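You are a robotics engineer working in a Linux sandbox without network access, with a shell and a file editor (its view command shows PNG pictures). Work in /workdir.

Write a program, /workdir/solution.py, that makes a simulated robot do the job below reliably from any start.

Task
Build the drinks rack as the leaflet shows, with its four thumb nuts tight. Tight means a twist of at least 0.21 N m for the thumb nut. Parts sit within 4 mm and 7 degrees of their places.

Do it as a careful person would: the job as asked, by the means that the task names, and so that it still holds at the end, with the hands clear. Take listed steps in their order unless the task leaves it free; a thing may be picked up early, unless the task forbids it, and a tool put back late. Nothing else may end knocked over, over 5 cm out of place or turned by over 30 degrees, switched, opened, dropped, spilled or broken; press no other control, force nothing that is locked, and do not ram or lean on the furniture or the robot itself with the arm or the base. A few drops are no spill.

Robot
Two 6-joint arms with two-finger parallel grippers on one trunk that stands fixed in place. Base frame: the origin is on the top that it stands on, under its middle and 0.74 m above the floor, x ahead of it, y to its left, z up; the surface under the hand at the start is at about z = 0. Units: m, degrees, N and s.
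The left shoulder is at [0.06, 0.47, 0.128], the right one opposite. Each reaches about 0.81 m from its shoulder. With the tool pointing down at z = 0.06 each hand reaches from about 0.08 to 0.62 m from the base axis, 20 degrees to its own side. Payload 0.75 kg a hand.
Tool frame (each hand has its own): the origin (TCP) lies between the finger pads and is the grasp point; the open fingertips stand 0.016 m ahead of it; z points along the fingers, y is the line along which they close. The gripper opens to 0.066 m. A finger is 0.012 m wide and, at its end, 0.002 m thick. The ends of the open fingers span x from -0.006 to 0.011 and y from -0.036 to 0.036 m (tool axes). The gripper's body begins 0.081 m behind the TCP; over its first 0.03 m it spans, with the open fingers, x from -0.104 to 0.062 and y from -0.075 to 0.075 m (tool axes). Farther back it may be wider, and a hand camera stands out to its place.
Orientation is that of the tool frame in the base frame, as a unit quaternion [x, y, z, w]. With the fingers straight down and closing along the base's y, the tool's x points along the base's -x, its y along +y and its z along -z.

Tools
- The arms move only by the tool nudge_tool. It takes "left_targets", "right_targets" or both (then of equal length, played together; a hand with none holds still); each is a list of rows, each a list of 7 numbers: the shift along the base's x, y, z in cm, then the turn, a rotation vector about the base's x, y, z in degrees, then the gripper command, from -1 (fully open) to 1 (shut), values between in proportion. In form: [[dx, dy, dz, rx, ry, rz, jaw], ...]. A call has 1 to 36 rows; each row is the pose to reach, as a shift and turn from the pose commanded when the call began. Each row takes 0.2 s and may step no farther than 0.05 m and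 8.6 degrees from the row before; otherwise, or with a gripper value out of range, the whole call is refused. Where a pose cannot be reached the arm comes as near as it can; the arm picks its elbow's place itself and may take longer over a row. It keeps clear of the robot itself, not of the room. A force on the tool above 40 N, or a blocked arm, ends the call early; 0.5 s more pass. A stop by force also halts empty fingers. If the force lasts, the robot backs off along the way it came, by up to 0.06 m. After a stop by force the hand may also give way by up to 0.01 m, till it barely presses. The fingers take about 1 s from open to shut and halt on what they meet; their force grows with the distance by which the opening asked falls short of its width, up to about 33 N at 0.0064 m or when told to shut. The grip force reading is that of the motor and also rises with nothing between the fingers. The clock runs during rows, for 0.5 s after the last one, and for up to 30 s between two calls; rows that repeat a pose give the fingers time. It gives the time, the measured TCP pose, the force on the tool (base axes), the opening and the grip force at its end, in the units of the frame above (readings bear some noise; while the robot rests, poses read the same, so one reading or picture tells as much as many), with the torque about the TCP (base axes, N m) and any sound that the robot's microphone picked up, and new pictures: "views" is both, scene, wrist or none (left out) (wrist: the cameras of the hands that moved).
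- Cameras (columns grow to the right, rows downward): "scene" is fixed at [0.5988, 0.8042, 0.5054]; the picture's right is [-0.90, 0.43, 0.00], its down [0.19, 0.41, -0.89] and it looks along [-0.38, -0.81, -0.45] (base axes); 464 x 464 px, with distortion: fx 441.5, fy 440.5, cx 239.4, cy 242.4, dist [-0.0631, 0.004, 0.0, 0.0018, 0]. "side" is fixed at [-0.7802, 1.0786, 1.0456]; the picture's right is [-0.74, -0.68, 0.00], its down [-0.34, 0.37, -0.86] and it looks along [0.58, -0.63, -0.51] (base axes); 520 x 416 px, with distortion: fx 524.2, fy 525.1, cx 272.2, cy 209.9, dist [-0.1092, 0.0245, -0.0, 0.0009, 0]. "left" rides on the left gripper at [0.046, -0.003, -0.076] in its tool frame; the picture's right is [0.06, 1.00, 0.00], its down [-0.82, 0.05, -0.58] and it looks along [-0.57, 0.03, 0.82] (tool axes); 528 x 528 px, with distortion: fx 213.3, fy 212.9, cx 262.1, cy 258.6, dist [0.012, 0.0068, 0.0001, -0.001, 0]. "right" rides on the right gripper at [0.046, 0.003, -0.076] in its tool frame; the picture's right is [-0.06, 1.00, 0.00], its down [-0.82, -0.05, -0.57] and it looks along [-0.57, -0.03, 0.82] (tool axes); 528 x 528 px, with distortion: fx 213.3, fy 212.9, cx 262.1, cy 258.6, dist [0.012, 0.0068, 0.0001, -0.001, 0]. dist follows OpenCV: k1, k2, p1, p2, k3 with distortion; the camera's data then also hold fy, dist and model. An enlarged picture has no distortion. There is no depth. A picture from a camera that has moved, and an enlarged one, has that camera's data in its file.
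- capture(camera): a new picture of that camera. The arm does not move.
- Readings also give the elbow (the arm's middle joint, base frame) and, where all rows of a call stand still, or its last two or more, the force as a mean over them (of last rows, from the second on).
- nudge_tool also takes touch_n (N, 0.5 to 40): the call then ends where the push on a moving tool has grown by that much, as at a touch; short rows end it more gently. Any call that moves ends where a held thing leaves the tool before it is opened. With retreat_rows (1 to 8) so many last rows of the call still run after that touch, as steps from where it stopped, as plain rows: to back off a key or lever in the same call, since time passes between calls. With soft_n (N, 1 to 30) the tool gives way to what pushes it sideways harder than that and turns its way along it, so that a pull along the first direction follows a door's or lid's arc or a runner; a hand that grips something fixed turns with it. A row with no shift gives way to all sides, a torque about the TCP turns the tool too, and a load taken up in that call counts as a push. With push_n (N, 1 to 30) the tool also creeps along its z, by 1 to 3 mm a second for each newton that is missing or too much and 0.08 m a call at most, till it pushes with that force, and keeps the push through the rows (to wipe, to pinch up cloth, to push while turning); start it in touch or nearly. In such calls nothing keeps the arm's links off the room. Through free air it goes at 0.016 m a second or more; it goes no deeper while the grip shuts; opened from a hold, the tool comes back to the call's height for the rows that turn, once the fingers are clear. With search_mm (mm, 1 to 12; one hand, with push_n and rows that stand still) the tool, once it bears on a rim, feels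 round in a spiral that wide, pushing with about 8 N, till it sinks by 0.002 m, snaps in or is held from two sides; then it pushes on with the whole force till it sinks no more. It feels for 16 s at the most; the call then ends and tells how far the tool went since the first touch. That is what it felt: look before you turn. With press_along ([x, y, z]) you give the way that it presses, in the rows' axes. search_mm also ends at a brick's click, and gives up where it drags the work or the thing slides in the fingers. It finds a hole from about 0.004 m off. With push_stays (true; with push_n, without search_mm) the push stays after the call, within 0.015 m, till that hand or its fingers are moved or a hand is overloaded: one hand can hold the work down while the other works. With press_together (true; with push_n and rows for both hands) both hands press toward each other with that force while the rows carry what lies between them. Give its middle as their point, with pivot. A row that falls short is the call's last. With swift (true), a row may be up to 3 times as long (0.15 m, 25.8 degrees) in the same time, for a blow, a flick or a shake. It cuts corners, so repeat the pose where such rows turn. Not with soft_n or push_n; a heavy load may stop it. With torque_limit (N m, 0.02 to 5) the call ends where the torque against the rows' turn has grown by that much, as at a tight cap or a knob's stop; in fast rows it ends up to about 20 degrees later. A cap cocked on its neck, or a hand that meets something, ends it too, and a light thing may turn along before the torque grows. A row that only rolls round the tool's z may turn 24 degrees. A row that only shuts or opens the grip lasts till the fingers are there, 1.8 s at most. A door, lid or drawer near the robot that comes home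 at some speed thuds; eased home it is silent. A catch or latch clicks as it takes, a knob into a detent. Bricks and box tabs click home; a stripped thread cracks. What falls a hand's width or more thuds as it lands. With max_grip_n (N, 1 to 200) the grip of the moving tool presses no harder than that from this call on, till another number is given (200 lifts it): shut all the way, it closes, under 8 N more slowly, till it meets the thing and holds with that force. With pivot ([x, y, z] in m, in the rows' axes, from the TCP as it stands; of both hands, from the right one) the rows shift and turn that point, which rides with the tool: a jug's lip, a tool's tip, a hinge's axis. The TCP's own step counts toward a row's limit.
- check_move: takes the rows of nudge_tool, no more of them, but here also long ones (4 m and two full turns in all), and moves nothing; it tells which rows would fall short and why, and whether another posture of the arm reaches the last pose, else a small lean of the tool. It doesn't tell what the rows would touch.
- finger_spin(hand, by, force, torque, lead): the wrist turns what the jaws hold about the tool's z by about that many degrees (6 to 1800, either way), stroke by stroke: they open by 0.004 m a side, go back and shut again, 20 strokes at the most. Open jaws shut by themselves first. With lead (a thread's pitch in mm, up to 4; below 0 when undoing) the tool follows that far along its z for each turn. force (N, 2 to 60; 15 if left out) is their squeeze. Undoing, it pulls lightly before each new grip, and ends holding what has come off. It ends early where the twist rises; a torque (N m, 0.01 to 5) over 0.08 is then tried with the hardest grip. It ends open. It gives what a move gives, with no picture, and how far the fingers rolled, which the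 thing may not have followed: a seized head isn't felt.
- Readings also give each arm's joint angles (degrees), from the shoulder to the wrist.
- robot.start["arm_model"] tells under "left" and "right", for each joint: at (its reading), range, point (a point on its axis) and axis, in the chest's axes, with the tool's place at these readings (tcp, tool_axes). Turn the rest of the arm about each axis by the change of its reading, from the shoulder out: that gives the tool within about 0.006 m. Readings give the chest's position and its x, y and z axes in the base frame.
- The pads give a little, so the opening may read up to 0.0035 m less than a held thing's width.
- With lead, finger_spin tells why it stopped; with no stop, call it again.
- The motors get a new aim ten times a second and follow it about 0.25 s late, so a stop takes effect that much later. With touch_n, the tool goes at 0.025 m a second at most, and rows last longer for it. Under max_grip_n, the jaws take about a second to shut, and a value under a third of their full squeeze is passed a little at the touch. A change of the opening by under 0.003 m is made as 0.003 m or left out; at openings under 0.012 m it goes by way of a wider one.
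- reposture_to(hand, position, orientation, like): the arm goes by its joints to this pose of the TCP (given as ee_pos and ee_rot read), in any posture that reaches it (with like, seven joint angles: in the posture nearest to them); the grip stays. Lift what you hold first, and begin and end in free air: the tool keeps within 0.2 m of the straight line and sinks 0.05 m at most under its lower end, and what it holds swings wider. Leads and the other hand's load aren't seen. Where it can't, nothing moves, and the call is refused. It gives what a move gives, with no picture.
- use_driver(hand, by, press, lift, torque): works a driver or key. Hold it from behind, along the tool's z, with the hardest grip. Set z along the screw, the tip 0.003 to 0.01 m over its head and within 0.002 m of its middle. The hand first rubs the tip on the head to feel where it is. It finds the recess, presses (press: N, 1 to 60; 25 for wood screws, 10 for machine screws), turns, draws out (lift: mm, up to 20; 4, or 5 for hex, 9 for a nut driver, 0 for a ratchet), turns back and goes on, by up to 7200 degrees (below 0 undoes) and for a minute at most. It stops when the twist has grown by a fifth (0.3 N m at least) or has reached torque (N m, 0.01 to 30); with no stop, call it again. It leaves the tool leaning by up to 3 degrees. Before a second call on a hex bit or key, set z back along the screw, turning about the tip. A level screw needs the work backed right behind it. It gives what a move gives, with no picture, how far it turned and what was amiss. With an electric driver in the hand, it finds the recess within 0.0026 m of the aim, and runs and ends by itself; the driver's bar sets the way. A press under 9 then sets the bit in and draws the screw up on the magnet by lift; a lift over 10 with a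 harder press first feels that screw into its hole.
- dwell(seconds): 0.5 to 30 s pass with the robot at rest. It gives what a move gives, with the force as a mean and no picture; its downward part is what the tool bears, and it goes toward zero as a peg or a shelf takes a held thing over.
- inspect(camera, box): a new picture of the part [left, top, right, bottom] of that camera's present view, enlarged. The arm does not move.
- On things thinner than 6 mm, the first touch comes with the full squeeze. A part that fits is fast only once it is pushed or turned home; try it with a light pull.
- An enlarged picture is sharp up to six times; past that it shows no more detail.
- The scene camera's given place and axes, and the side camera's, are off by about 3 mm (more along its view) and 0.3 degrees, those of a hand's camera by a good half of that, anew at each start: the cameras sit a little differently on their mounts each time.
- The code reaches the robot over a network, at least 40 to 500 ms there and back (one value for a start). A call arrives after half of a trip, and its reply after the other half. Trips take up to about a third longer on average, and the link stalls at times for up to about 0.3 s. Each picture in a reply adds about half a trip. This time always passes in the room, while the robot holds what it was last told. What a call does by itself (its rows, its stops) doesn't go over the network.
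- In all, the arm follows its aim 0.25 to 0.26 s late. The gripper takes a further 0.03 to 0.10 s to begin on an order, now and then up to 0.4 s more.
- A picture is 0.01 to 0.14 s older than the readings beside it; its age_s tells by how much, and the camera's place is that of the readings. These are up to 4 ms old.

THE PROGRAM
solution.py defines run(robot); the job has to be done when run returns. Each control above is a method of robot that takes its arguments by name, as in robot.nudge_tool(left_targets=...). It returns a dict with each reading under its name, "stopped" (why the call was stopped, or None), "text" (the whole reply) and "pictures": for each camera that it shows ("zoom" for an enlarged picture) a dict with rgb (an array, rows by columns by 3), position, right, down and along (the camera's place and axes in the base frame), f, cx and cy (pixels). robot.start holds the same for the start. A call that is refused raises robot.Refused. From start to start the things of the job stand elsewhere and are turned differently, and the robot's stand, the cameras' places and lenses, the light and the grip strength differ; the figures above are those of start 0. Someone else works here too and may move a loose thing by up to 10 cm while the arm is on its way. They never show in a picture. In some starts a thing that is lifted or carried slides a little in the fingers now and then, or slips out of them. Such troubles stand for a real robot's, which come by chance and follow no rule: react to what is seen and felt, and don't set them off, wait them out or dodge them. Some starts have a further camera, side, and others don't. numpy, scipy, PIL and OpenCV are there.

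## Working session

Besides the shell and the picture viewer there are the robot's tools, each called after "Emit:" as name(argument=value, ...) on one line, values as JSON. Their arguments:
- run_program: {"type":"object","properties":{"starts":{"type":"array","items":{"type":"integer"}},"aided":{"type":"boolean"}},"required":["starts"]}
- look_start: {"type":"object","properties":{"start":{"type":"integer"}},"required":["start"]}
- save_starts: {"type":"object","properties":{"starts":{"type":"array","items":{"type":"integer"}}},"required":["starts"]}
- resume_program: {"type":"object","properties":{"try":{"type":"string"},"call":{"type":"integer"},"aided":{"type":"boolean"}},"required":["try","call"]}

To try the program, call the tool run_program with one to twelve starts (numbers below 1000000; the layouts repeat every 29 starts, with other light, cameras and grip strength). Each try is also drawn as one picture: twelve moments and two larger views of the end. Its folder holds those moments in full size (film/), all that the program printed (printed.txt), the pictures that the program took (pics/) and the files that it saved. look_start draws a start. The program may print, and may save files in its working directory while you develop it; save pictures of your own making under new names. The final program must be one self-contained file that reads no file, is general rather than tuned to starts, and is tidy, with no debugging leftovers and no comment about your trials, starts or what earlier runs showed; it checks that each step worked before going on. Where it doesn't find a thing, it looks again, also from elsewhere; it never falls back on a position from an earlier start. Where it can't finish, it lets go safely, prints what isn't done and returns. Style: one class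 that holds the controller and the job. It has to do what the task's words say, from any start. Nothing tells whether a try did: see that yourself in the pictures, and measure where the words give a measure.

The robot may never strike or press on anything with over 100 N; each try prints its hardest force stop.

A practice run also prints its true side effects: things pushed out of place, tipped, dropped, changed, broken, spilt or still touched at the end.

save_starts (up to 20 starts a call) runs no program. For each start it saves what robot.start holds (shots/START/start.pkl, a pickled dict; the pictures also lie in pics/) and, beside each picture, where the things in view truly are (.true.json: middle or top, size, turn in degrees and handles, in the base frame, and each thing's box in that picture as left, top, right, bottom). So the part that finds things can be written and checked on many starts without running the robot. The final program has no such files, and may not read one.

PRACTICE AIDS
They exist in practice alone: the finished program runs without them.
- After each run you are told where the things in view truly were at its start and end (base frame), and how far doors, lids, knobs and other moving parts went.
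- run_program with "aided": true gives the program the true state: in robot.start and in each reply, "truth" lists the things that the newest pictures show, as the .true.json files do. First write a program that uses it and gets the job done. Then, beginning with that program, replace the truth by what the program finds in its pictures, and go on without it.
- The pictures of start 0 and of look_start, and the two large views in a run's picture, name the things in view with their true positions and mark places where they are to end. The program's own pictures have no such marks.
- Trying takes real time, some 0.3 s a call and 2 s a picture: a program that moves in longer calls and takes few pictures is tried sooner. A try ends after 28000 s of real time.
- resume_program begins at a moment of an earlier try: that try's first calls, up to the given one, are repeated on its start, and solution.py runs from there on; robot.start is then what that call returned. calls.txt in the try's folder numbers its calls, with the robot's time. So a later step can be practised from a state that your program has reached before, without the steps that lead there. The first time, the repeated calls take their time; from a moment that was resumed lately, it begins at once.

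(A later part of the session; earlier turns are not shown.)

```bash
cd /workdir && cat dev/search.py
```

```text
from plan import *

# ---------------------------------------------------------------- colours and looks

CELL = .004
WALL_POINTS = ([(x, y + side) for _, y in DIVIDER_SLOTS for x in range(-38, 43, 16) for side in (-3, 3)]
               + [(SIGN_SLOT[0], y) for y in range(-72, 73, 12)]
               + [(x + a, y + b) for x, y in TAG_SLOTS for a in (-8, 8) for b in (-16, 0, 16)])
FIELD = np.array([(-.07, -.58), (.68, .58)])
TINTED, DARK = list(COLOURS)[:12], 100


def tint(colours):
    return np.log(np.asarray(colours, np.float32) + 8) @ CONTRAST


def nearest_colour(tints):
    return np.argmin([(((tints - tint(COLOURS[name])) * np.float32([.2, 1, 1])) ** 2).sum(-1) for name in TINTED], 0)


@cache
def skin(kind):
    """Points spread over a shape (from its middle), with their normals, weights and colours: a light and a dark."""
    form, rows = SHAPES[kind], []
    size, middle = form.high - form.low, (form.low + form.high) / 2
    for normal in np.r_[np.eye(3), -np.eye(3)]:
        count = int(1500 * size.min() / (size @ np.abs(normal)))
        ways = (np.outer(np.arange(count), (.8192, .671, .5497)) % 1 - .5) * size - 3 * normal
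        depth, colour, _ = cast([(form, pose(-middle - 3 * normal))], ways, normal)
        rows += [np.r_[3 * normal + way * far, normal, rgb] for way, far, rgb in zip(ways, depth, colour) if far < 9]
    rows = np.float32(rows)
    groups = [rows[mask] for mask in (rows[:, 6:].max(1) >= DARK, rows[:, 6:].max(1) < DARK) if mask.sum() > 20]
    counts = [min(len(group), 140) for group in groups]
    weights = np.repeat([np.sqrt(len(group) / len(rows)) / n for group, n in zip(groups, counts)], counts)
    rows = np.concatenate([group[np.arange(n) * len(group) // n] for group, n in zip(groups, counts)])
    return Record(points=rows[:, :3], normals=rows[:, 3:6], weights=np.float32(weights),
                  group=np.repeat(np.arange(len(groups)), counts), colours=[np.median(g[:, 6:], 0) for g in groups])


def with_spots(tints, width):
    """Adds to a picture's tints how much darker each pixel is than what lies within width of it."""
    light = np.float32(np.nan_to_num(tints[..., 0], nan=4.5))
    darker = cv2.morphologyEx(light, cv2.MORPH_BLACKHAT, np.ones((width, width)))
    return np.dstack([tints, (darker / .3 - .5).clip(0, 1)])


def misfit(looks, expected):
    """How unlike two looks are, from 0 to 1; a shadow makes no difference."""
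    off = looks - expected
    off[..., 0] -= np.clip(off[..., 0], -1, .4)
    return 1 - np.exp(-off ** 2 @ (10, 30, 30, 2.5))


def support(clue, kind, places, axes, slack):
    """How well a part at each of many poses, give or take slack, accounts for what is odd in a picture."""
    form, to_camera = skin(kind), inverse(clue.camera)
    middles, R = np.float32(apply(to_camera, places)), np.float32(to_camera[:3, :3] @ axes).transpose(0, 2, 1)
    points, usual = form.points @ R + middles[:, None], np.median(middles[:, 2].clip(.1))
    z, radius = points[..., 2].clip(.03), slack * clue.f / usual
    columns, rows = (np.clip(points[..., k] / z * clue.f + clue.centre[k] + 1.5, 0, len(clue.depth) + 1).astype(int)
                     for k in (0, 1))
    maps = cv2.GaussianBlur(cv2.dilate(clue.maps, np.ones((2 * int(radius) + 1,) * 2)), (0, 0), .3 + radius / 2)
    gains = np.pad(np.atleast_3d(maps), ((1, 1), (1, 1), (0, 0)))[rows, columns, form.group]
    area = np.maximum(-np.einsum('npi,npi->np', form.normals @ R, points), 0) / z * np.minimum(usual / z, 1.2) ** 2
    return (gains * area * (np.pad(clue.depth, 1)[rows, columns] > z - .006)) @ form.weights


class Search(Planner):
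    # ------------------------------------------------------------ finding things

    def tints(self, view):
        """The picture's brightness and hues, with the light judged by the table."""
        tints = np.log(cv2.GaussianBlur(view.image, (0, 0), .6)) @ CONTRAST
        arm, camera = view.arm, self.camera(view.arm)
        if view.f < 1.1 * arm.lens.f:
            ways = rays(view, np.dstack(np.meshgrid(np.arange(view.size[0]), np.arange(200)))) @ camera[:3, :3].T
            spots = camera[:2, 3] - ways[..., :2] * camera[2, 3] / np.minimum(ways[..., 2:], -1e-3)
            top = tints[:200][((spots > FIELD[0] + .1) & (spots < FIELD[1] - .05)).all(2)]
            if len(top) > 5000:
                green = np.median(top[top[:, 1] < np.percentile(top[:, 1], 15) + .05], axis=0)
                arm.casts += [green - tint(COLOURS['table'])] * int(green[1] < -.08)
        return tints - np.median(arm.casts or [0], axis=0)

    def plate_guesses(self, view, colours, kind):
        """Poses at which the outline of a large flat thing fits the colours, seen from above."""
        low, high = SHAPES[kind].boxes[0]
        x, y = np.meshgrid(*[np.arange(a - .1, b + .1, CELL) for a, b in FIELD.T])
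        points = apply(inverse(self.camera(view.arm)), np.dstack([x, y, 0 * x + high[2]]))
        pixels = np.where(points[..., 2:] > .02, project(view, points), -9).astype(np.float32)
        body = TINTED.index('wood' if kind == 'tray' else 'plate')
        likeness = np.float32(colours == body) - np.float32(colours == TINTED.index('table'))
        above = cv2.remap(likeness, pixels[..., 0], pixels[..., 1], cv2.INTER_LINEAR)
        above[(x < FIELD[0, 0]) | (x > FIELD[1, 0]) | (y < FIELD[0, 1]) | (y > FIELD[1, 1])] = 0
        grid = np.dstack(np.meshgrid(*[np.arange(-55, 56) * CELL] * 2))
        yaws, scores = np.arange(0, 180, 4) * DEG, []
        for yaw in yaws:
            outside = (np.abs(grid @ spin(2, yaw)[:2, :2]) - (high - low)[:2] / 2).max(2)
            template = np.select([outside < -.03, outside < 0, outside < .02], [.4, 1, -1]).astype(np.float32)
            scores.append(cv2.filter2D(above, -1, template, borderType=cv2.BORDER_CONSTANT) / np.abs(template).sum())
        turned, scores = np.argmax(scores, axis=0), np.max(scores, axis=0)
        for _ in range(2):
            best = np.unravel_index(scores.argmax(), scores.shape)
            if scores[best] < .4:
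                return
            self.log('  peak', kind, scores[best], x[best], y[best], yaws[turned[best]] / DEG)
            scores[np.hypot(x - x[best], y - y[best]) < .15] = 0
            yield [pose((x[best], y[best], 0), spin(2, yaws[turned[best]] + half)) @ pose(-(low + high) * [.5, .5, 0])
                   for half in (0, np.pi)]

    def deck_guesses(self, view, colours):
        """Poses near where the deck fell, at any height and lean, at which it accounts best for the picture."""
        plate, high, last = TINTED.index('plate'), self.deck.shape.boxes[0, 1], self.deck.last
        expected = cv2.resize(self.expected(view)[0], tuple(view.size.tolist()), interpolation=cv2.INTER_NEAREST)
        cover = np.select([(expected < 0) | (colours == TINTED.index('nut')), colours != plate, expected == plate],
                          [0, -1, .2], 1)
        light = np.log(view.image.mean(2))
        dark = np.clip(cv2.morphologyEx(light, cv2.MORPH_BLACKHAT, np.ones((17, 17))) - .2, 0, .6) * (expected >= 0)
        face = np.array(list(product(np.linspace(-.9, .9, 8), np.linspace(-.95, .95, 16), (1,)))) * high
        walls = np.array([(x, y, FLOOR + 5) for x, y in WALL_POINTS]) * MM
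        points, to_camera = np.r_[face, walls] - high[2] * UP, inverse(self.camera(view.arm))
        heading = spin(2, np.arctan2(last[1, 0], last[0, 0]))
        for width in (1, 1, 2, 4):
            prior = np.array([.02 * width, .08, .06, .4, .1 * width, .12 * width])
            samples = self.random.normal(size=(6000, 6)) * prior + (0, 0, .05, 0, 0, 0)
            for spread in .5 * .8 ** np.arange(14):
                axes = heading @ Rotation.from_euler('yxz', samples[:, [4, 3, 5]]).as_matrix()
                places = last[:3, 3] * [1, 1, 0] + samples[:, :3] @ heading.T
                places[:, 2] = np.abs(places[:, 2]) + high[2] + np.abs(axes[:, 2, :2]) @ high[:2]
                seen = apply(to_camera, points @ axes.transpose(0, 2, 1) + places[:, None])
                columns, rows = np.clip(project(view, seen) + 1.5, 0, view.size + 1).astype(int).transpose(2, 0, 1)
                size = -(seen @ (to_camera[:3, :3] @ axes[:, :, 2:]))[..., 0] / np.linalg.norm(seen, axis=2) ** 3
                lines = np.pad(cv2.GaussianBlur(dark, (0, 0), 1 + 12 * spread), 1)[rows, columns]
                scores = ((np.pad(cover, 1)[rows, columns] * np.clip(size, 0, 40))[:, :len(face)].mean(1) / 12
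                          + 3 * (lines[:, len(face):].mean(1) - lines[:, :len(face)].mean(1))
                          - .01 * ((samples / prior) ** 2).sum(1) - (size.min(1) < 1))
                best = np.argsort(-scores)[:80]
                samples = np.repeat(samples[best], 25, 0)
                samples += self.random.normal(size=samples.shape) * spread * (.04, .06, .05, .3, .2, .2)
            self.log('  tumbled', scores[best[0]], places[best[0]] * 1000, axes[best[0], :, 2])
            if scores[best[0]] > .1:
                yield [pose(places[best[0]], axes[best[0]] @ spin(2, half)) @ pose(-high[2] * UP)
                       for half in (0, np.pi)]

    def clues(self, view, thing):
        """For every second pixel: how much better each of a part's colours explains it than all that is known."""
        camera = self.camera(view.arm)
        ways = rays(view, np.dstack(np.meshgrid(*[np.arange(0, n, 2) for n in view.size])))
        depth, colour, who = cast(self.scene(view.arm), ways.reshape(-1, 3), view.up)
        colour[np.isin(who, [k for k, t in enumerate(self.things) if t is self.leaflet])] = np.nan
        depth = depth.reshape(ways.shape[:2]).clip(0, 9)
        width = 2 * int((.04 if thing.kind == 'nut' else .011) * view.f / 4 / np.median(depth[:100])) + 3
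        looks = with_spots(self.tints(view)[::2, ::2], width)
        known = with_spots(tint(colour).reshape(ways.shape), width)
        odd = np.min([misfit(looks, np.roll(known, shift, (0, 1))) for shift in product((-1, 0, 1), repeat=2)], 0)
        maps = [np.nan_to_num(odd) - misfit(looks, np.r_[tint(c), c.max() < DARK]) for c in skin(thing.kind).colours]
        return Record(maps=np.float32(np.dstack(maps)), depth=depth, camera=camera, f=float(view.f) / 2,
                      centre=(view.centre / 2).tolist(), spots=apply(camera, ways * depth[..., None]))

    def tumbled_guess(self, thing, clues):
        """The pose, at any lean, at which a fallen part accounts best for the clues, and how well it does."""
        half, points = (thing.shape.high - thing.shape.low) / 2, skin(thing.kind).points
        size, count = np.linalg.norm(half), 12000
        seeds = np.concatenate([np.dstack([c.spots, unit(c.camera[:3, 3] - c.spots), cv2.blur(c.maps.max(2), (3, 3))])
                                .reshape(-1, 7) for c in clues])
        chances = seeds[:, 6].clip(0) ** 3 * ((seeds[:, :2] > FIELD[0]) & (seeds[:, :2] < FIELD[1])).all(1) + 1e-12
        seeds = self.random.choice(seeds, count, p=chances / chances.sum())
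        axes = (Rotation.from_rotvec(np.outer(self.random.uniform(0, 2 * np.pi, count), UP))
                * Rotation.from_rotvec(self.random.normal(size=(count, 3)) * .25)
                * Rotation.create_group('O')[self.random.integers(24, size=count)]).as_matrix()
        if thing is self.deck:
            axes = axes[np.resize(np.flatnonzero(axes[:, 2, 2] > .7), count)]
        places = (seeds[:, :3] + seeds[:, 3:6] * self.random.uniform(0, .01 + .4 * size, (count, 1))
                  - np.einsum('nij,nj->ni', axes, self.random.choice(points, count)))
        floors, brood = seeds[:, 2] + size / 2, 1
        for spread in .87 ** np.arange(22):
            heights = np.abs(axes[:, 2]) @ half
            places[:, 2] = np.maximum(places[:, 2], heights)
            scores = np.mean([support(clue, thing.kind, places, axes, .05 * size * spread ** 1.5) for clue in clues], 0)
            scores -= np.maximum(places[:, 2] - heights - floors, 0) * .05 / size
            best = scores.reshape(-1, brood).argmax(1) + np.arange(0, len(scores), brood)
            best = best[np.argsort(-scores[best])[:int(300 * spread ** 1.5)]]
            guess = pose(places[best[0]], axes[best[0]]) @ pose(-middle_of(thing)), scores[best[0]]
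            brood = 2400 // len(best)
            best = np.repeat(best, brood)
            steps = self.random.normal(size=(len(best), 6)) * spread * self.random.random((len(best), 6)) ** 2
            steps[::brood] = 0
            places = places[best] + np.einsum('nij,nj->ni', axes[best], steps[:, :3] * (.3 * size + .5 * half))
            turns = steps[:, 3:] * .4 / np.sqrt(1 - (half / size) ** 2).clip(.3)
            axes, floors = axes[best] @ Rotation.from_rotvec(turns).as_matrix(), floors[best]
        self.log('  tumbled', thing.kind, len(clues), round(float(guess[1]), 3), apply(guess[0], middle_of(thing)) * 1000, guess[0][:3, 2])
        return guess

    def suppose(self, thing, view, T, deviations):
        """Sets a thing at T, where this view seems to show it, so that its error follows the camera's."""
        self.believe(thing, T, deviations)
        ray, J = T[:3, 3] - self.camera(view.arm)[:3, 3], self.sensitivity(view.arm, T[:3, 3])
        J[:2] -= np.outer(ray[:2] / ray[2], J[2])
        J[2:5] = 0
        follows = np.eye(len(self.doubt))
        follows[thing.states] += carry_over(pose(axes=T[:3, :3].T), np.zeros(3)) @ J
        self.doubt = follows @ self.doubt @ follows.T

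    def find_plates(self, view, colours):
        """Finds those of the base, the deck and the tray that are still unknown."""
        for alike in ((self.base, self.deck), (self.tray,)):
            missing = [thing for thing in alike if thing.T is None]
            deviations, finds = doubts(6, .1, .03, 2.5), self.plate_guesses(view, colours, alike[0].kind)
            if alike[-1].fallen:
                deviations, finds = doubts(6, 8, 4, 2.5), self.deck_guesses(view, colours)
            for guesses in finds if missing else ():
                if any(t.T is not None and np.linalg.norm((self.where(t) - guesses[0])[:3, 3]) < .07 for t in alike):
                    continue
                fits = []
                for thing, T in product([thing for thing in missing if thing.T is None], guesses):
                    self.suppose(thing, view, T, deviations)
                    fits.append((self.compare(view, thing), thing))
                    fits[-1][0].good = True  # LOG
                    self.log('measure', view, thing, fits[-1][0])
                    thing.T = None
                fits.sort(key=lambda entry: -entry[0].score)
                if fits[0][0].count > 200 and fits[0][0].score > max(.62, fits[1][0].score + .08):
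                    fit, thing = fits[0]
                    self.suppose(thing, view, fit.T, deviations)
                    self.measure(view, thing)
                    if all(t.T is not None for t in missing):
                        break

    def expected(self, view):
        """For every third pixel, the colour (-1 if unsure) and the index of the thing that should show there."""
        grid = np.dstack(np.meshgrid(*[np.arange(1, n, 3) for n in view.size]))
        _, colour, who = cast(self.scene(view.arm), rays(view, grid.reshape(-1, 2)), view.up)
        names = np.where(np.isnan(colour[:, 0]), -1, nearest_colour(tint(colour)))
        return names.reshape(grid.shape[:2]), who.reshape(grid.shape[:2])

    def part_guesses(self, view, colours, thing):
        """For each patch of a small part's colour that nothing accounts for: the upright poses that cover it best."""
        form, camera, expected = thing.shape, self.camera(view.arm), self.expected(view)[0]
        name, height = TINTED.index(thing.kind), middle_of(thing)[2]
        blind = cv2.resize(np.uint8((expected == name) | (expected < 0)), tuple(view.size.tolist()),
                           interpolation=cv2.INTER_NEAREST) > 0
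        likeness = np.where(blind, 0, np.where(colours == name, 1, -1)).astype(np.float32)
        mask = cv2.morphologyEx(np.uint8(likeness > 0), cv2.MORPH_OPEN, np.ones((3, 3)))
        _, _, stats, centres = cv2.connectedComponentsWithStats(mask)
        eye, cell, found = camera[:3, 3], np.linalg.norm(form.high - form.low) / 40, []
        for ray, area in zip(rays(view, centres[1:]) @ camera[:3, :3].T, stats[1:, cv2.CC_STAT_AREA]):
            spot = eye + ray * (height - eye[2]) / ray[2]
            if (unit(ray)[2] > -.55 or (spot[:2] < FIELD[0]).any() or (spot[:2] > FIELD[1]).any()
                    or area * (eye[2] / ray[2] / view.f) ** 2 < 1.5e-4):
                continue
            x, y = np.meshgrid(*[at + np.arange(-60, 61) * cell for at in spot[:2]])
            pixels = project(view, apply(inverse(camera), np.dstack([x, y, 0 * x + height]))).astype(np.float32)
            above, guesses = cv2.remap(likeness, pixels[..., 0], pixels[..., 1], cv2.INTER_LINEAR), []
            for yaw in np.arange(0, 1 if thing.kind == 'nut' else 180, 10) * DEG:
                T = pose((*spot[:2], 0), spin(2, yaw))
                corners = apply(T, form.corners) - eye
                corners = (eye + corners * (height - eye[2]) / corners[:, 2:] - spot)[:, :2] / cell + 45
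                inside = cv2.fillConvexPoly(np.zeros((91, 91), np.float32),
                                            cv2.convexHull(np.int32(corners * 16)), 1, cv2.LINE_8, 4)
                rim = cv2.dilate(inside, np.ones((7, 7))) - inside
                score = cv2.matchTemplate(above, inside / inside.sum() - rim / (rim.sum() + 1), cv2.TM_CCORR) / 2
                row, column = np.unravel_index(score.argmax(), score.shape)
                guesses.append((score.max(), pose(((column - 15) * cell, (row - 15) * cell, 0)) @ T))
            guesses.sort(key=lambda guess: -guess[0])
            found += [guesses[:2]] * int(guesses[0][0] > .35)
        return sorted(found, key=lambda guesses: -guesses[0][0])

    def in_the_open(self, thing):
        """Whether the middle of a thing's upper part lies outside all other things."""
        corners, room = self.corners(thing), self.obstacles(self.left, [thing], both=False)
        point = corners.mean(0) * [1, 1, 0] + (corners[:, 2].max() - .002) * UP
        return self.gap(np.r_[point, 0][None], room) > 0

    def corners(self, thing):
        return apply(self.where(thing), thing.shape.corners)

    def find_part(self, arm, thing, T):
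        """Takes an enlarged look at what may be the thing at T, and keeps the pose that matches best."""
        self.believe(thing, T, doubts(3, .3, .5, 5))
        shown = self.in_the_open(thing) and self.seen(arm, self.where(arm), thing) > .3
        corners, thing.T = self.corners(thing), None
        if not shown:
            return
        view, fits, deviations = self.photograph(arm, corners, .025), [], doubts(2, .3, .5, 6)
        for cover, T in next(iter(self.part_guesses(view, nearest_colour(self.tints(view)), thing)), ()):
            self.suppose(thing, view, T, deviations)
            fit = self.compare(view, thing)
            fit.good = fit.score > .62 and fit.count > 25 and cover > .45 and self.in_the_open(thing)
            self.log('measure', view, thing, fit)
            fits += [(fit.score + cover, T)] * int(fit.good)
        thing.T = None
        if fits:
            self.suppose(thing, view, max(fits, key=lambda entry: entry[0])[1], deviations)
            self.measure(view, thing)
            self.log('FOUND', thing.kind, thing.T[:3, 3] * 1000)
            self.log('check', thing)

    def seen(self, arm, tool, target):
        """The share of a thing, or of some points, that the hand's camera has in sight with the tool at this pose."""
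        points = target if isinstance(target, np.ndarray) else apply(self.where(target), hull_points(target.shape))
        points = apply(inverse(self.camera(arm, tool)), points)
        pixels = project(arm.lens, points) / arm.lens.size
        shapes = [entry for entry, thing in zip_longest(self.scene(arm, tool), self.things) if thing is not target]
        depth = cast(shapes, points / points[:, 2:], UP)[0]
        framed = ((pixels > .02) & (pixels < (.98, .85))).all(1) & (points[:, 2] > .02)
        return np.mean(framed & (depth > points[:, 2] - .015))

    def track(self, view, plate):
        """Measures a plate; where the picture shows plainly that it has been pushed, looks for it nearby."""
        whole = plate.parent or plate
        if whole is not plate:
            self.measure(view, whole, least=.5, count=60)
        if self.measure(view, plate, count=60) or not plate.astray:
            return
        self.loosen(whole, doubts(7, 0, 0, 2.5))
        guesses = [whole.T @ pose((x, y, 0), spin(2, yaw * DEG))
                   for x, y, yaw in product((0, -.022, .022), (0, -.022, .022), (0, -7, 7))]
        self.log('ASTRAY', plate.kind)
        wide = self.photograph(view.arm)
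        if not (self.measure(wide, whole, least=.5, count=100)
                or self.measure(wide, whole, guesses[1:], least=.55, count=100, enough=.65)):
            raise RuntimeError(f'the {plate.kind} is not where it was')
        self.measure(view, plate, count=60)

    def look_round(self, arm):
        """Gives a wide picture, after dropping what has gone from its place and finding what stands elsewhere."""
        if not arm.fingers_seen:
            arm.fingers_seen = self.measure(self.photograph(arm, self.corners(arm)), arm, least=.75)
        view = self.photograph(arm)
        plates = (self.base, self.deck, self.tray)
        for thing in plates:
            if thing.T is not None and thing.parent is None:
                self.measure(view, thing, count=100)
        colours = nearest_colour(self.tints(view))
        if all(thing.T is not None for thing in (self.base, self.tray)):
            who, bare = self.expected(view)[1], colours[1::3, 1::3] == TINTED.index('table')
            for k, thing in list(enumerate(self.things)):
                loose = thing.kind in DEPTH and thing.parent is None
                if loose and (who == k).sum() > 25 and bare[who == k].mean() > (.2 if thing is self.deck else .7):
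                    self.loosen(thing, doubts(2, .2, .3, 3))
                    if not self.measure(self.photograph(arm, self.corners(thing), .03), thing, least=.55):
                        self.log('GONE', thing.kind, bare[who == k].mean())
                        self.lose(thing)
        self.find_plates(view, colours)
        if all(thing.T is not None for thing in plates):
            if self.leaflet.T is None:
                self.find_leaflet(view)
            for kind in SMALL:
                missing = [t for t in self.everything if t.T is None and t.kind == kind and not t.fallen]
                for guesses in self.part_guesses(view, colours, missing[-1])[:5] if missing else ():
                    if missing:
                        self.find_part(arm, missing[-1], guesses[0][1])
                        missing = [thing for thing in missing if thing.T is None]
        return view

    def find_leaflet(self, view):
        """The leaflet leans somewhere behind the base."""
        guesses = [self.base.T @ pose((x, 0, 0), spin(1, 30 * DEG)) for x in np.arange(.125, .3, .03)]
        self.suppose(self.leaflet, view, guesses[2], doubts(8, .5, .5, 2))
        if not self.measure(view, self.leaflet, guesses[:2] + guesses[3:], least=.65, count=50):
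            self.leaflet.T = None
```

```bash
cd /workdir && cat dev/plan.py
```

```text
from core import *

# ---------------------------------------------------------------- room taken up by an arm

def finger_points():
    """Points on one shut finger (on the side of +y), in the tool's frame."""
    points = []
    for z in np.linspace(16, -80, 13):
        low, high, inner, outer = (np.interp(-z, (-16, 40, 61, 82), row) for row in
                                   ((-2, -16, -21, -22), (10, 21, 28, 22), (0, 5, 5, 5), (2.5, 24, 28, 29)))
        points += [(x, y, z) for x in np.linspace(low, high, 2 if z > -8 else 4) for y in (inner, outer)]
    return np.array(points) * MM


FINGER_POINTS = finger_points()
# Balls (x, y, z, radius) round the gripper's body, in the tool's frame, and round the arm's links.
BODY_BALLS = np.array([(x, y, -95, 18) for x in (-12, 12) for y in range(-63, 64, 18)]
                      + [(x, y, z, 21) for x, z in ((-96, -110), (-74, -118), (-50, -122)) for y in (-10, 10)]
                      + [(48, 0, -85, 17), (32, 0, -92, 15), (0, 0, -130, 38), (0, 0, -160, 42), (0, 0, -195, 52)]) * MM
FOREARM_BALLS = np.array([(x, 0, 0, 48 if x > 170 or x < 40 else 32) for x in range(0, 300, 35)]) * MM
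UPPER_BALLS = np.array([(0, 0, z, 42) for z in range(60, 301, 40)]) * MM
# The robot keeps its hands off its own body: heights, and the radii of the barred zones there.
PEDESTAL_ZONE, MAST_ZONE = ((.09, .11, .18, .22), (.116, .06, .06, 0)), ((.045, .11), (.063, .03))
MAST_FOOT, MAST_LEAN = .08, 16 * DEG

SMALL = TAG_COLOURS + ('nut',)
PAD = np.array([3.5, 0, 8]) * MM
JOINT_REACH = np.array([.5, .5, .45, .25, .25, .18])
# Ways to grip: the part's axis along which the fingers close, its width there, the point down to
# which the fingertips go (mm), and how much less the grip is liked.
GRIPS = dict(
    divider=[(1, 5, (0, 0, 16), 0), (1, 5, (22, 0, 16), 1), (1, 5, (-22, 0, 16), 1), (1, 5, (0, 0, 26), 1)],
    post=[(axis, 20, (0, 0, z), cost) for axis in (0, 1) for z, cost in ((120, .5), (100, 0), (78, .2))],
    sign=[(0, 5, (0, 0, 18), 0), (0, 5, (0, 0, 32), 1)],
    deck=[(1, 12, (2, y, FLOOR + .8), 0) for y in (43, -43)],
    **{colour: [(0, 12, (0, 0, 11), 0), (1, 36, (0, 0, 11), 1.)] for colour in TAG_COLOURS})
NUT_WIDTH = 28.3 * MM
TURNS = dict(post=4, sign=1, deck=1, nut=6)
DEPTH = dict(divider=.012, sign=.012, post=.028, deck=.016, nut=.007, **{colour: .008 for colour in TAG_COLOURS})


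def hand_balls(opening, load=None):
    finger = FINGER_POINTS + (0, opening / 2, 0)
    points = np.r_[finger, finger * [1, -1, 1], np.zeros((0, 3)) if load is None else load]
    return np.r_[BODY_BALLS, np.c_[points, np.full(len(points), MM)]]


def pad_height(tilt):
    """How far the middle of the pads is over the fingertips' lowest corner, at a tilt in degrees."""
    return (8 * np.cos(tilt * DEG) + 5.5 * np.sin(abs(tilt) * DEG)) * MM


def grips_for(kind):
    """Tool poses in the part's frame."""
    if kind == 'nut':
        axes = [(pointing(yaw * DEG, tilt * DEG), tilt) for yaw in range(0, 360, 20) for tilt in (0, 20, 35)]
        return [Record(T=pose(.011 * UP - R @ PAD, R), width=NUT_WIDTH, cost=tilt / 30, tilt=tilt) for R, tilt in axes]
    grips = []
    for axis, width, point, cost in GRIPS[kind]:
        for yaw in (0, 180):
            for tilt in range(-80, 81, 10):
                axes = pointing((yaw + 90 * (1 - axis)) * DEG, tilt * DEG)
                pad = np.array(point) * MM + pad_height(tilt) * UP
                grips.append(Record(T=pose(pad - axes @ PAD, axes), width=width * MM, tilt=tilt,
                                    cost=cost + (tilt / 40) ** 2 * (1 if tilt > 0 else 1.5)))
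    return grips


def loose_grips(kind, T, floor, skews=(0,)):
    """Grips from above on a part that lies at T in any way, with the fingertips just over the floor."""
    low, high = SHAPES[kind].boxes[0]
    middle, corners = apply(T, (low + high) / 2), apply(T, SHAPES[kind].corners)
    ways = [UP, -UP] + [spin(2, yaw * DEG)[0] for yaw in range(0, 360, 30 if kind == 'nut' else 90)]
    shifts, grips = (0,) if kind == 'nut' else (0, .28, -.28), []
    for way, skew, tilt, shift in product(ways, skews, (0, 20, -20, 35, -35, 50, -50), shifts):
        closing = spin(2, skew * DEG) @ T[:3, :3] @ way
        width = np.ptp(corners @ closing)
        if width < FULL_OPEN - .004 and abs(closing[2]) < .4:
            across = unit(np.cross(closing, -UP))
            axes = np.c_[across, closing, np.cross(across, closing)] @ spin(1, tilt * DEG)
            pad = middle + shift * across * (np.abs(across @ T[:3, :3]) @ (high - low))
            room = pad_height(tilt) + abs(closing[2]) * (width / 2 + .008) + 1.7 * MM
            pad[2] = max(pad[2], floor + room, corners[:, 2].min() + pad_height(tilt) + 1.7 * MM)
            grips.append(Record(T=inverse(T) @ pose(pad - axes @ PAD, axes), width=width, tilt=tilt,
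                                cost=(tilt / 30) ** 2 + abs(shift) + abs(skew) / 10))
    return grips


def hull_points(form):
    """Points along the edges of a shape's boxes."""
    points = []
    for low, high in form.boxes:
        ticks = [np.linspace(a, b, int((b - a) / .02) + 2) for a, b in zip(low, high)]
        grid = np.stack(np.meshgrid(*ticks), -1).reshape(-1, 3)
        points.append(grid[((grid == low) | (grid == high)).sum(1) >= 2])
    return np.concatenate(points)


def awkwardness(q):
    _, _, elbow, forearm, pitch, roll = q / DEG
    return ((forearm / 70) ** 2 + (roll / 200) ** 2 + (max(0, 40 - pitch) / 20) ** 2
            + (max(0, -35 - elbow, elbow - 60) / 20) ** 2)


def hands_apart(first, second):
    """Whether two hands can grip one part at a time, and each of them come and go with open fingers."""
    for (a, b), back in product(((first, second), (second, first)), (0, .02, .04)):
        T = inverse(b.T) @ a.T @ pose((0, 0, -back))
        finger = np.concatenate([FINGER_POINTS + (0, a.width / 2 + spare, 0) for spare in (0, .009)])
        points = apply(T, np.r_[finger, finger * [1, -1, 1]])
        for side, form in FINGERS.items():
            outside = (points - (0, side * b.width / 2, 0)) @ form.planes[:, :3].T - form.planes[:, 3]
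            if np.maximum.reduceat(outside, form.first, 1).min() < 4 * MM:
                return False
        balls = np.r_[np.c_[points, np.zeros(len(points))], np.c_[apply(T, BODY_BALLS[:, :3]), BODY_BALLS[:, 3]]]
        if (cdist(balls[:, :3], BODY_BALLS[:, :3]) - balls[:, 3:] - BODY_BALLS[:, 3]).min() < .02:
            return False
    return True


def shortest_way(spans, joined):
    """The shortest chain of joined stops from stop 0 to stop 1, or None."""
    queue, reached = [(0, 0, [0])], set()
    while queue:
        _, length, way = heappop(queue)
        if way[-1] in reached or len(way) > 1 and not joined(*way[-2:]):
            continue
        if way[-1] == 1:
            return way
        reached.add(way[-1])
        for k, span in enumerate(spans[way[-1]]):
            heappush(queue, (length + span + spans[k, 1], length + span, way + [k]))
    return None


class Planner(Core):
    # ------------------------------------------------------------ keeping clear

    def furnish(self):
        for arm in self.arms:
            self.new_thing('housing', pose(arm.shoulder * [1, 1, 0]))
        for kind, place in (('pedestal', self.left.shoulder), ('pedestal', self.right.shoulder), ('foot', UP)):
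            for k in range(4):
                self.new_thing(kind, pose(place * [1, 1, 0], spin(2, k * np.pi / 4)))
        self.new_thing('mast', pose(MAST_FOOT * UP, spin(1, -MAST_LEAN)))
        self.random = np.random.default_rng(0)
        self.grips = {kind: grips_for(kind) for kind in DEPTH}

    def balls(self, arm, q, opening, load=None):
        """Balls round the hand with its load, the forearm and the upper arm."""
        frames = self.frames(arm, q)
        return [np.c_[apply(frames[link], balls[:, :3]), balls[:, 3]]
                for link, balls in ((6, hand_balls(opening, load)), (2, FOREARM_BALLS), (1, UPPER_BALLS))]

    def load(self, arm):
        thing = self.held(arm)
        return None if thing is None else apply(thing.T, hull_points(thing.shape))

    def obstacles(self, arm, ignore=(), both=True):
        """What this arm has to keep clear of: the boxes of all things and, with both, the other arm."""
        skipped = list(ignore) + self.family(arm) + ([] if both else self.family(self.other(arm)))
        shapes = [(SHAPES[kind], np.eye(4)) for kind in ('table', 'room')]
        shapes += [(thing.shape, self.where(thing)) for thing in self.things if not any(thing is t for t in skipped)]
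        if self.base.T is None or self.tray.T is None:
            shapes.append((SHAPES['clutter'], np.eye(4)))
        if self.leaflet.T is not None:
            shapes.append((SHAPES['easel'], self.leaflet.T))
        if self.deck.T is None and self.deck.fallen:
            shapes.append((SHAPES['heap'], self.deck.last))
        other = self.other(arm)
        return Record(centres=np.concatenate([apply(T, form.boxes.mean(1)) for form, T in shapes]),
                      axes=np.concatenate([np.tile(T[:3, :3], (len(form.boxes), 1, 1)) for form, T in shapes]),
                      halves=np.concatenate([(form.boxes[:, 1] - form.boxes[:, 0]) / 2 for form, _ in shapes]),
                      balls=np.concatenate(self.balls(other, other.q, other.width)) if both else None, guarded=True)

    @staticmethod
    def gap(balls, room):
        """The least distance from the balls to the boxes, if it is under 5 cm."""
        middle = (balls[:, :3].min(0) + balls[:, :3].max(0)) / 2
        radius = (np.linalg.norm(balls[:, :3] - middle, axis=1) + balls[:, 3]).max()
        outside = np.abs(np.einsum('bi,bij->bj', middle - room.centres, room.axes)) - room.halves
        near = np.linalg.norm(np.maximum(outside, 0), axis=1) < radius + .05
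        if not near.any():
            return .05
        outside = np.abs((balls[:, :3] - room.centres[near, None]) @ room.axes[near]) - room.halves[near, None]
        distance = np.sqrt((np.maximum(outside, 0) ** 2).sum(2).min(0))
        if not distance.all():
            distance += np.minimum(outside.max(2).min(0), 0)
        return min(.05, (distance - balls[:, 3]).min())

    def guard_gap(self, arm, q, opening):
        """How far a hand, as commanded, is outside the zones round the pedestal and the mast that are barred to it."""
        balls = hand_balls(opening)
        x, y, z = (apply(links(self.resting_aim(arm, q))[6], balls[:, :3]) + arm.shoulder).T
        pedestal = np.hypot(x - arm.shoulder[0], y - arm.shoulder[1]) - np.interp(z, *PEDESTAL_ZONE)
        mast = np.hypot(x - np.minimum((MAST_FOOT - z) * np.tan(MAST_LEAN), 0), y) - np.interp(z, *MAST_ZONE)
        return (np.minimum(pedestal, mast) - balls[:, 3]).min() - self.caution

    def clearance(self, arm, q, room, opening, load=None):
        hand, forearm, upper = self.balls(arm, q, opening, load)
        gap = min(self.gap(balls, room) for balls in (hand, forearm, upper[2:]))
        if room.guarded and hand[:, 0].min() < .26:
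            gap = min(gap, self.guard_gap(arm, q, opening))
        pairs = [(hand, upper)]
        if room.balls is not None:
            pairs.append((np.r_[hand[:len(BODY_BALLS)], hand[len(BODY_BALLS)::3], forearm, upper], room.balls[::2]))
        for a, b in pairs:
            gap = min(gap, (cdist(a[:, :3], b[:, :3]) - a[:, 3:] - b[:, 3]).min() - .02)
        return gap

    # ------------------------------------------------------------ paths

    def line(self, arm, start, end, step=.01, margin=0.):
        """Postures that take the tool straight from start to end, or None."""
        motion = untwist(end @ inverse(start), start[:3, 3])
        count = int(max(np.linalg.norm(motion[:3]) / step, np.linalg.norm(motion[3:]) / (6 * DEG))) + 1
        path = [self.posture(arm, twist(motion * (k + 1) / count, start[:3, 3]) @ start, margin) for k in range(count)]
        if any(q is None for q in path) or np.abs(np.diff(path, axis=0)).max(initial=0) > 1:
            return None
        return path

    @staticmethod
    def between(a, b, step):
        """Postures on the straight way in joint space, about step metres apart."""
        count = int(np.linalg.norm((b - a) * JOINT_REACH) / step) + 1
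        return [a + (b - a) * (k + 1) / count for k in range(count)]

    def detours(self, arm, goal):
        """Postures by way of which the arm may get to goal: at first those just over the straight way."""
        start, end = (self.frames(arm, q)[6] for q in (arm.q, goal))
        poses = [raised(T, height) for height in (.03, .06, .1, .14, .18, .22) for T in (start, end)]
        for spread in np.linspace(.5, 3, 240):
            along, turned = self.random.uniform(-.1, 1.1, 2)
            place = start[:3, 3] + along * (end - start)[:3, 3] + self.random.normal(size=3) * .04 * spread
            place[2] = max(start[2, 3], end[2, 3]) + self.random.uniform(-.02, .08) * spread
            poses.append(pose(place, self.frames(arm, arm.q + turned * (goal - arm.q))[6][:3, :3]))
        for k, T in enumerate(poses):
            T = self.eased(arm, T, 12)
            if T is not None:
                yield self.posture(arm, T)
            if k > 40:
                q = arm.q + (goal - arm.q) * self.random.uniform(-.1, 1.1, 6)
                q += (self.random.normal(size=6) * [.15, .2, .2, .15, .15, .15] - [0, .2, .1, 0, 0, 0]) * k / 100
                yield np.clip(q, JOINT_LOW, JOINT_HIGH)
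                q = (arm.q, goal)[k % 2] + self.random.normal(size=6) * self.random.uniform(.01, .07) / JOINT_REACH
                yield np.clip(q, JOINT_LOW, JOINT_HIGH)

    def route(self, arm, goal, margins=(.022, .015, .010)):
        """Corners of a short clear way through joint space to the posture goal, or None."""
        room, load, opening = self.obstacles(arm), self.load(arm), max(arm.opening, arm.width)
        ends = [(q, self.clearance(arm, q, room, opening, load)) for q in (arm.q, goal)]

        def free(q):
            wanted = min([margin] + [gap - MM + .02 * np.abs(q - end).max() for end, gap in ends])
            return self.clearance(arm, q, room, opening, load) > wanted

        @cache
        def joined(a, b):
            way = self.between(stops[a], stops[b], .015)
            return all(free(way[k]) for k in np.argsort([-(k & -k) for k in range(1, len(way) + 1)]))

        for margin in margins:
            stops, detours = [arm.q, goal], filter(free, self.detours(arm, goal))
            joined.cache_clear()
            for count in (0, 35, 110):
                stops += islice(detours, count)
                way = shortest_way(cdist(stops * JOINT_REACH, stops * JOINT_REACH) + .02, joined)
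                if way is not None:
                    return [stops[k] for k in way[1:]]
        return None

    # ------------------------------------------------------------ choosing grips

    def eased(self, arm, T, most=25):
        """T, leaned away from the shoulder as far as it takes to reach it; None if that is more than most."""
        axis = unit(np.cross(T[:3, 3] - arm.shoulder, UP))
        for lean in range(0, most + 1):
            leaned = pose(T[:3, 3], turn(axis * lean * DEG) @ T[:3, :3])
            if self.posture(arm, leaned, 2 * DEG) is not None:
                return leaned
        return None

    def strain(self, arm, T, kind):
        """How awkward it is to set a part in, or take it out, with the tool at T; infinite if the arm can't."""
        q = self.posture(arm, T, 3 * DEG)
        if q is None:
            return np.inf
        above = self.eased(arm, raised(T, DEPTH[kind] + .004), 4) if kind == 'nut' else raised(T, DEPTH[kind] + .03)
        higher = None if above is None else self.posture(arm, above, 2 * DEG)
        if higher is None or np.abs(q - higher).max() > 1:
            return np.inf
        return awkwardness(q)

    def fits(self, arm, T, grip, room):
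        """The widest of the usual openings with which the hand is clear at T and on its way out, or None."""
        poses = [self.eased(arm, P) for P in (T, raised(T, .04), T @ pose((0, 0, -.03)))]
        if all(P is not None for P in poses):
            for spare in (.018, .010):
                opening = min(grip.width + spare, FULL_OPEN)
                if all(self.clearance(arm, self.posture(arm, P), room, opening) > 0 for P in poses):
                    return opening
        return None

    def options(self, thing, places, grips):
        """The arms and grips that reach a thing at any of the places, the easiest first."""
        found = [Record(arm=arm, grip=grip, place=T, cost=grip.cost + self.strain(arm, T @ grip.T, thing.kind))
                 for grip in grips for T in places if (T @ grip.T)[2, 2] < -.3 for arm in self.arms]
        return sorted((option for option in found if np.isfinite(option.cost)), key=lambda option: option.cost)

    def plan(self, thing, goals):
        """How to take a thing to one of the goals or else to a halt on the way, or None.

        Gives the arm and grip that take it and those that put it; they differ if it has to be stood up."""
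        rooms = {arm.name: self.obstacles(arm, [thing], both=False) for arm in self.arms}
        here, grips, checked = self.where(thing), self.grips[thing.kind], {}

        def clear(option, place):
            arm, T = option.arm, place @ option.grip.T
            key = (arm.name, T.tobytes())
            if key not in checked:
                checked[key] = self.fits(arm, T, option.grip, rooms[arm.name]) is not None
            return checked[key]

        def best_clear(options, count):
            return [option for arm in self.arms
                    for option in islice((o for o in options if o.arm is arm and clear(o, o.place)), count)]

        if here[2, 2] < .7:
            loose = loose_grips(thing.kind, here, self.floor(apply(here, middle_of(thing))))
            takes, halts = best_clear(self.options(thing, [here], loose), 18), list(islice(self.halts(thing), 24))
            ends = [(halts, True), (goals, False)][::1 if thing.kind in SMALL else -1]
            return next(filter(None, (self.handover(thing, takes, self.options(thing, places, grips), clear, halt)
                                      for places, halt in ends)), None)
        takes = self.options(thing, [here], grips)
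        puts = [put for put in self.options(thing, goals, grips) if thing.kind != 'nut' or put.grip.tilt == 0]
        pairs = sorted(((take, put) for take in takes for put in puts if take.arm is put.arm and take.grip is put.grip),
                       key=lambda pair: pair[0].cost + pair[1].cost)
        best = next((Record(take=take, put=put, place=put.place, cost=take.cost + put.cost, halt=False)
                     for take, put in pairs if clear(take, here) and clear(put, put.place)), None)
        if best is not None and best.cost < 9:
            return best
        for count in (10, 60):
            best = self.stopover(thing, best_clear(takes, count), best_clear(puts, count), clear, best)
            if best is not None:
                break
        return best

    def stopover(self, thing, takes, puts, clear, best):
        """A plan that leaves a thing at a halt, from which another grip takes it on; or best, if that is easier."""
        for halt in islice(self.halts(thing), 150 if takes and puts else 0):
            legs = []
            for choices in (takes, puts):
                ranked = sorted(((option.cost + self.strain(option.arm, halt @ option.grip.T, thing.kind), option)
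                                 for option in choices), key=lambda entry: entry[0])
                legs.append([entry for entry in ranked if np.isfinite(entry[0])])
            if all(legs) and (best is None or 6 + legs[0][0][0] + legs[1][0][0] < best.cost - .2):
                legs = [next((entry for entry in leg if clear(entry[1], halt)), None) for leg in legs]
                if all(legs) and (best is None or 6 + legs[0][0] + legs[1][0] < best.cost):
                    take = legs[0][1]
                    best = Record(take=take, put=take, place=halt, cost=6 + legs[0][0] + legs[1][0], halt=True)
        return best

    def handover(self, thing, takes, puts, clear, halt):
        """A plan in which one hand takes a lying thing and holds it out for the other, or None."""
        pairs = sorted(((take, put) for take in takes for put in puts if take.arm is not put.arm),
                       key=lambda pair: pair[0].cost + pair[1].cost)
        apart, plans = {}, []
        for take, put in pairs:
            key = (take.arm.name, id(take.grip), id(put.grip))
            if key not in apart:
                apart[key] = hands_apart(take.grip, put.grip)
            if apart[key] and clear(put, put.place):
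                apart[key] = False
                cost, meeting = self.meeting(thing, take, put)
                plans.append(Record(take=take, put=put, meeting=meeting, place=put.place, halt=halt,
                                    cost=12 + take.cost + put.cost + cost))
            if len(plans) > 5 and any(np.isfinite(plan.cost) for plan in plans) or len(plans) > 40:
                break
        return min((plan for plan in plans if np.isfinite(plan.cost)), key=lambda plan: plan.cost, default=None)

    def meeting(self, thing, *hands):
        """The cost and the pose of the easiest place in the air where both hands can hold a thing."""
        best, points = (np.inf, None), hull_points(thing.shape)
        stations = [(hand.arm, hand.grip.T @ pose((0, 0, -back)), self.obstacles(hand.arm, [thing], both=False))
                    for hand in hands for back in (0, .08)]
        for axes in Rotation.random(700, self.random).as_matrix():
            T = pose(self.random.uniform((.12, -.12, .14), (.32, .12, .4)), axes)
            postures = [self.posture(arm, T @ tool, 6 * DEG) for arm, tool, _ in stations]
            if all(q is not None for q in postures):
                cost = sum(map(awkwardness, postures)) / 2 + 10 * T[2, 3]
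                if cost < best[0] and all(self.clearance(arm, q, room, FULL_OPEN, apply(inverse(tool), points)) > .035
                                          for q, (arm, tool, room) in zip(postures, stations)):
                    best = cost, T
        return best

    def floor(self, point):
        """The height of the plate, or of the table, that lies under a point."""
        for plate in (self.deck, self.base, self.tray):
            if plate.T is not None:
                T, (low, high) = self.where(plate), plate.shape.boxes[0]
                spot = apply(inverse(T), point)
                if (low < spot)[:2].all() and (spot < high)[:2].all() and spot[2] > high[2]:
                    return T[2, 3] + high[2]
        return 0

    def pinch(self, thing):
        """A grip, square or not, and a free spot to which a part can be taken with it; or None."""
        here, rooms = self.where(thing), {arm.name: self.obstacles(arm, [thing], both=False) for arm in self.arms}
        top = max(np.r_[here[:3, :3].T, -here[:3, :3].T], key=lambda axis: axis[2])
        rest = pose(axes=Rotation.align_vectors(UP, top)[0].as_matrix() @ here[:3, :3]) @ pose(-middle_of(thing))
        halts = list(islice(self.halts(thing, raised(rest, -apply(rest, thing.shape.corners)[:, 2].min())), 120))
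        floor = self.floor(apply(here, middle_of(thing)))
        takes = self.options(thing, [here], loose_grips(thing.kind, here, floor, (0, 15, -15, 30, -30, 45)))
        for take in takes:
            gap = self.guard_gap(take.arm, self.posture(take.arm, here @ take.grip.T), take.grip.width + .01)
            take.cost += self.random.uniform(0, 3) + max(8 - gap / MM, 0)
        for take in sorted(takes, key=lambda take: take.cost):
            arm, room = take.arm, rooms[take.arm.name]
            take.opening = self.fits(arm, here @ take.grip.T, take.grip, Record(**vars(room) | dict(guarded=False)))
            for k in self.random.permutation(len(halts)) if take.opening else ():
                T, take.place = halts[k] @ take.grip.T, halts[k]
                if self.strain(arm, T, thing.kind) < 3 and self.fits(arm, T, take.grip, room):
                    return take
        return None

    def halts(self, thing, rest=None):
        """Free poses on the table where a thing can be left as it rests (upright), those between the arms first."""
        if thing.kind in ('divider', 'sign') and rest is None:
            return
        room, points = self.obstacles(self.left, [thing], both=False), hull_points(thing.shape)
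        for field in ('centres', 'axes', 'halves'):
            setattr(room, field, getattr(room, field)[1:])
        spots = [(x, y, 0) for x in np.arange(.08, .5, .03) for y in np.arange(-.42, .43, .03)]
        for spot in sorted(spots, key=lambda spot: np.hypot(spot[0] - .17, 2 * spot[1])):
            for yaw in range(0, 360, 90 if thing.kind == 'nut' else 30):
                T = pose(spot, spin(2, yaw * DEG)) @ (np.eye(4) if rest is None else rest)
                if self.gap(np.c_[apply(T, points), np.zeros(len(points))], room) > .025:
                    yield T
```

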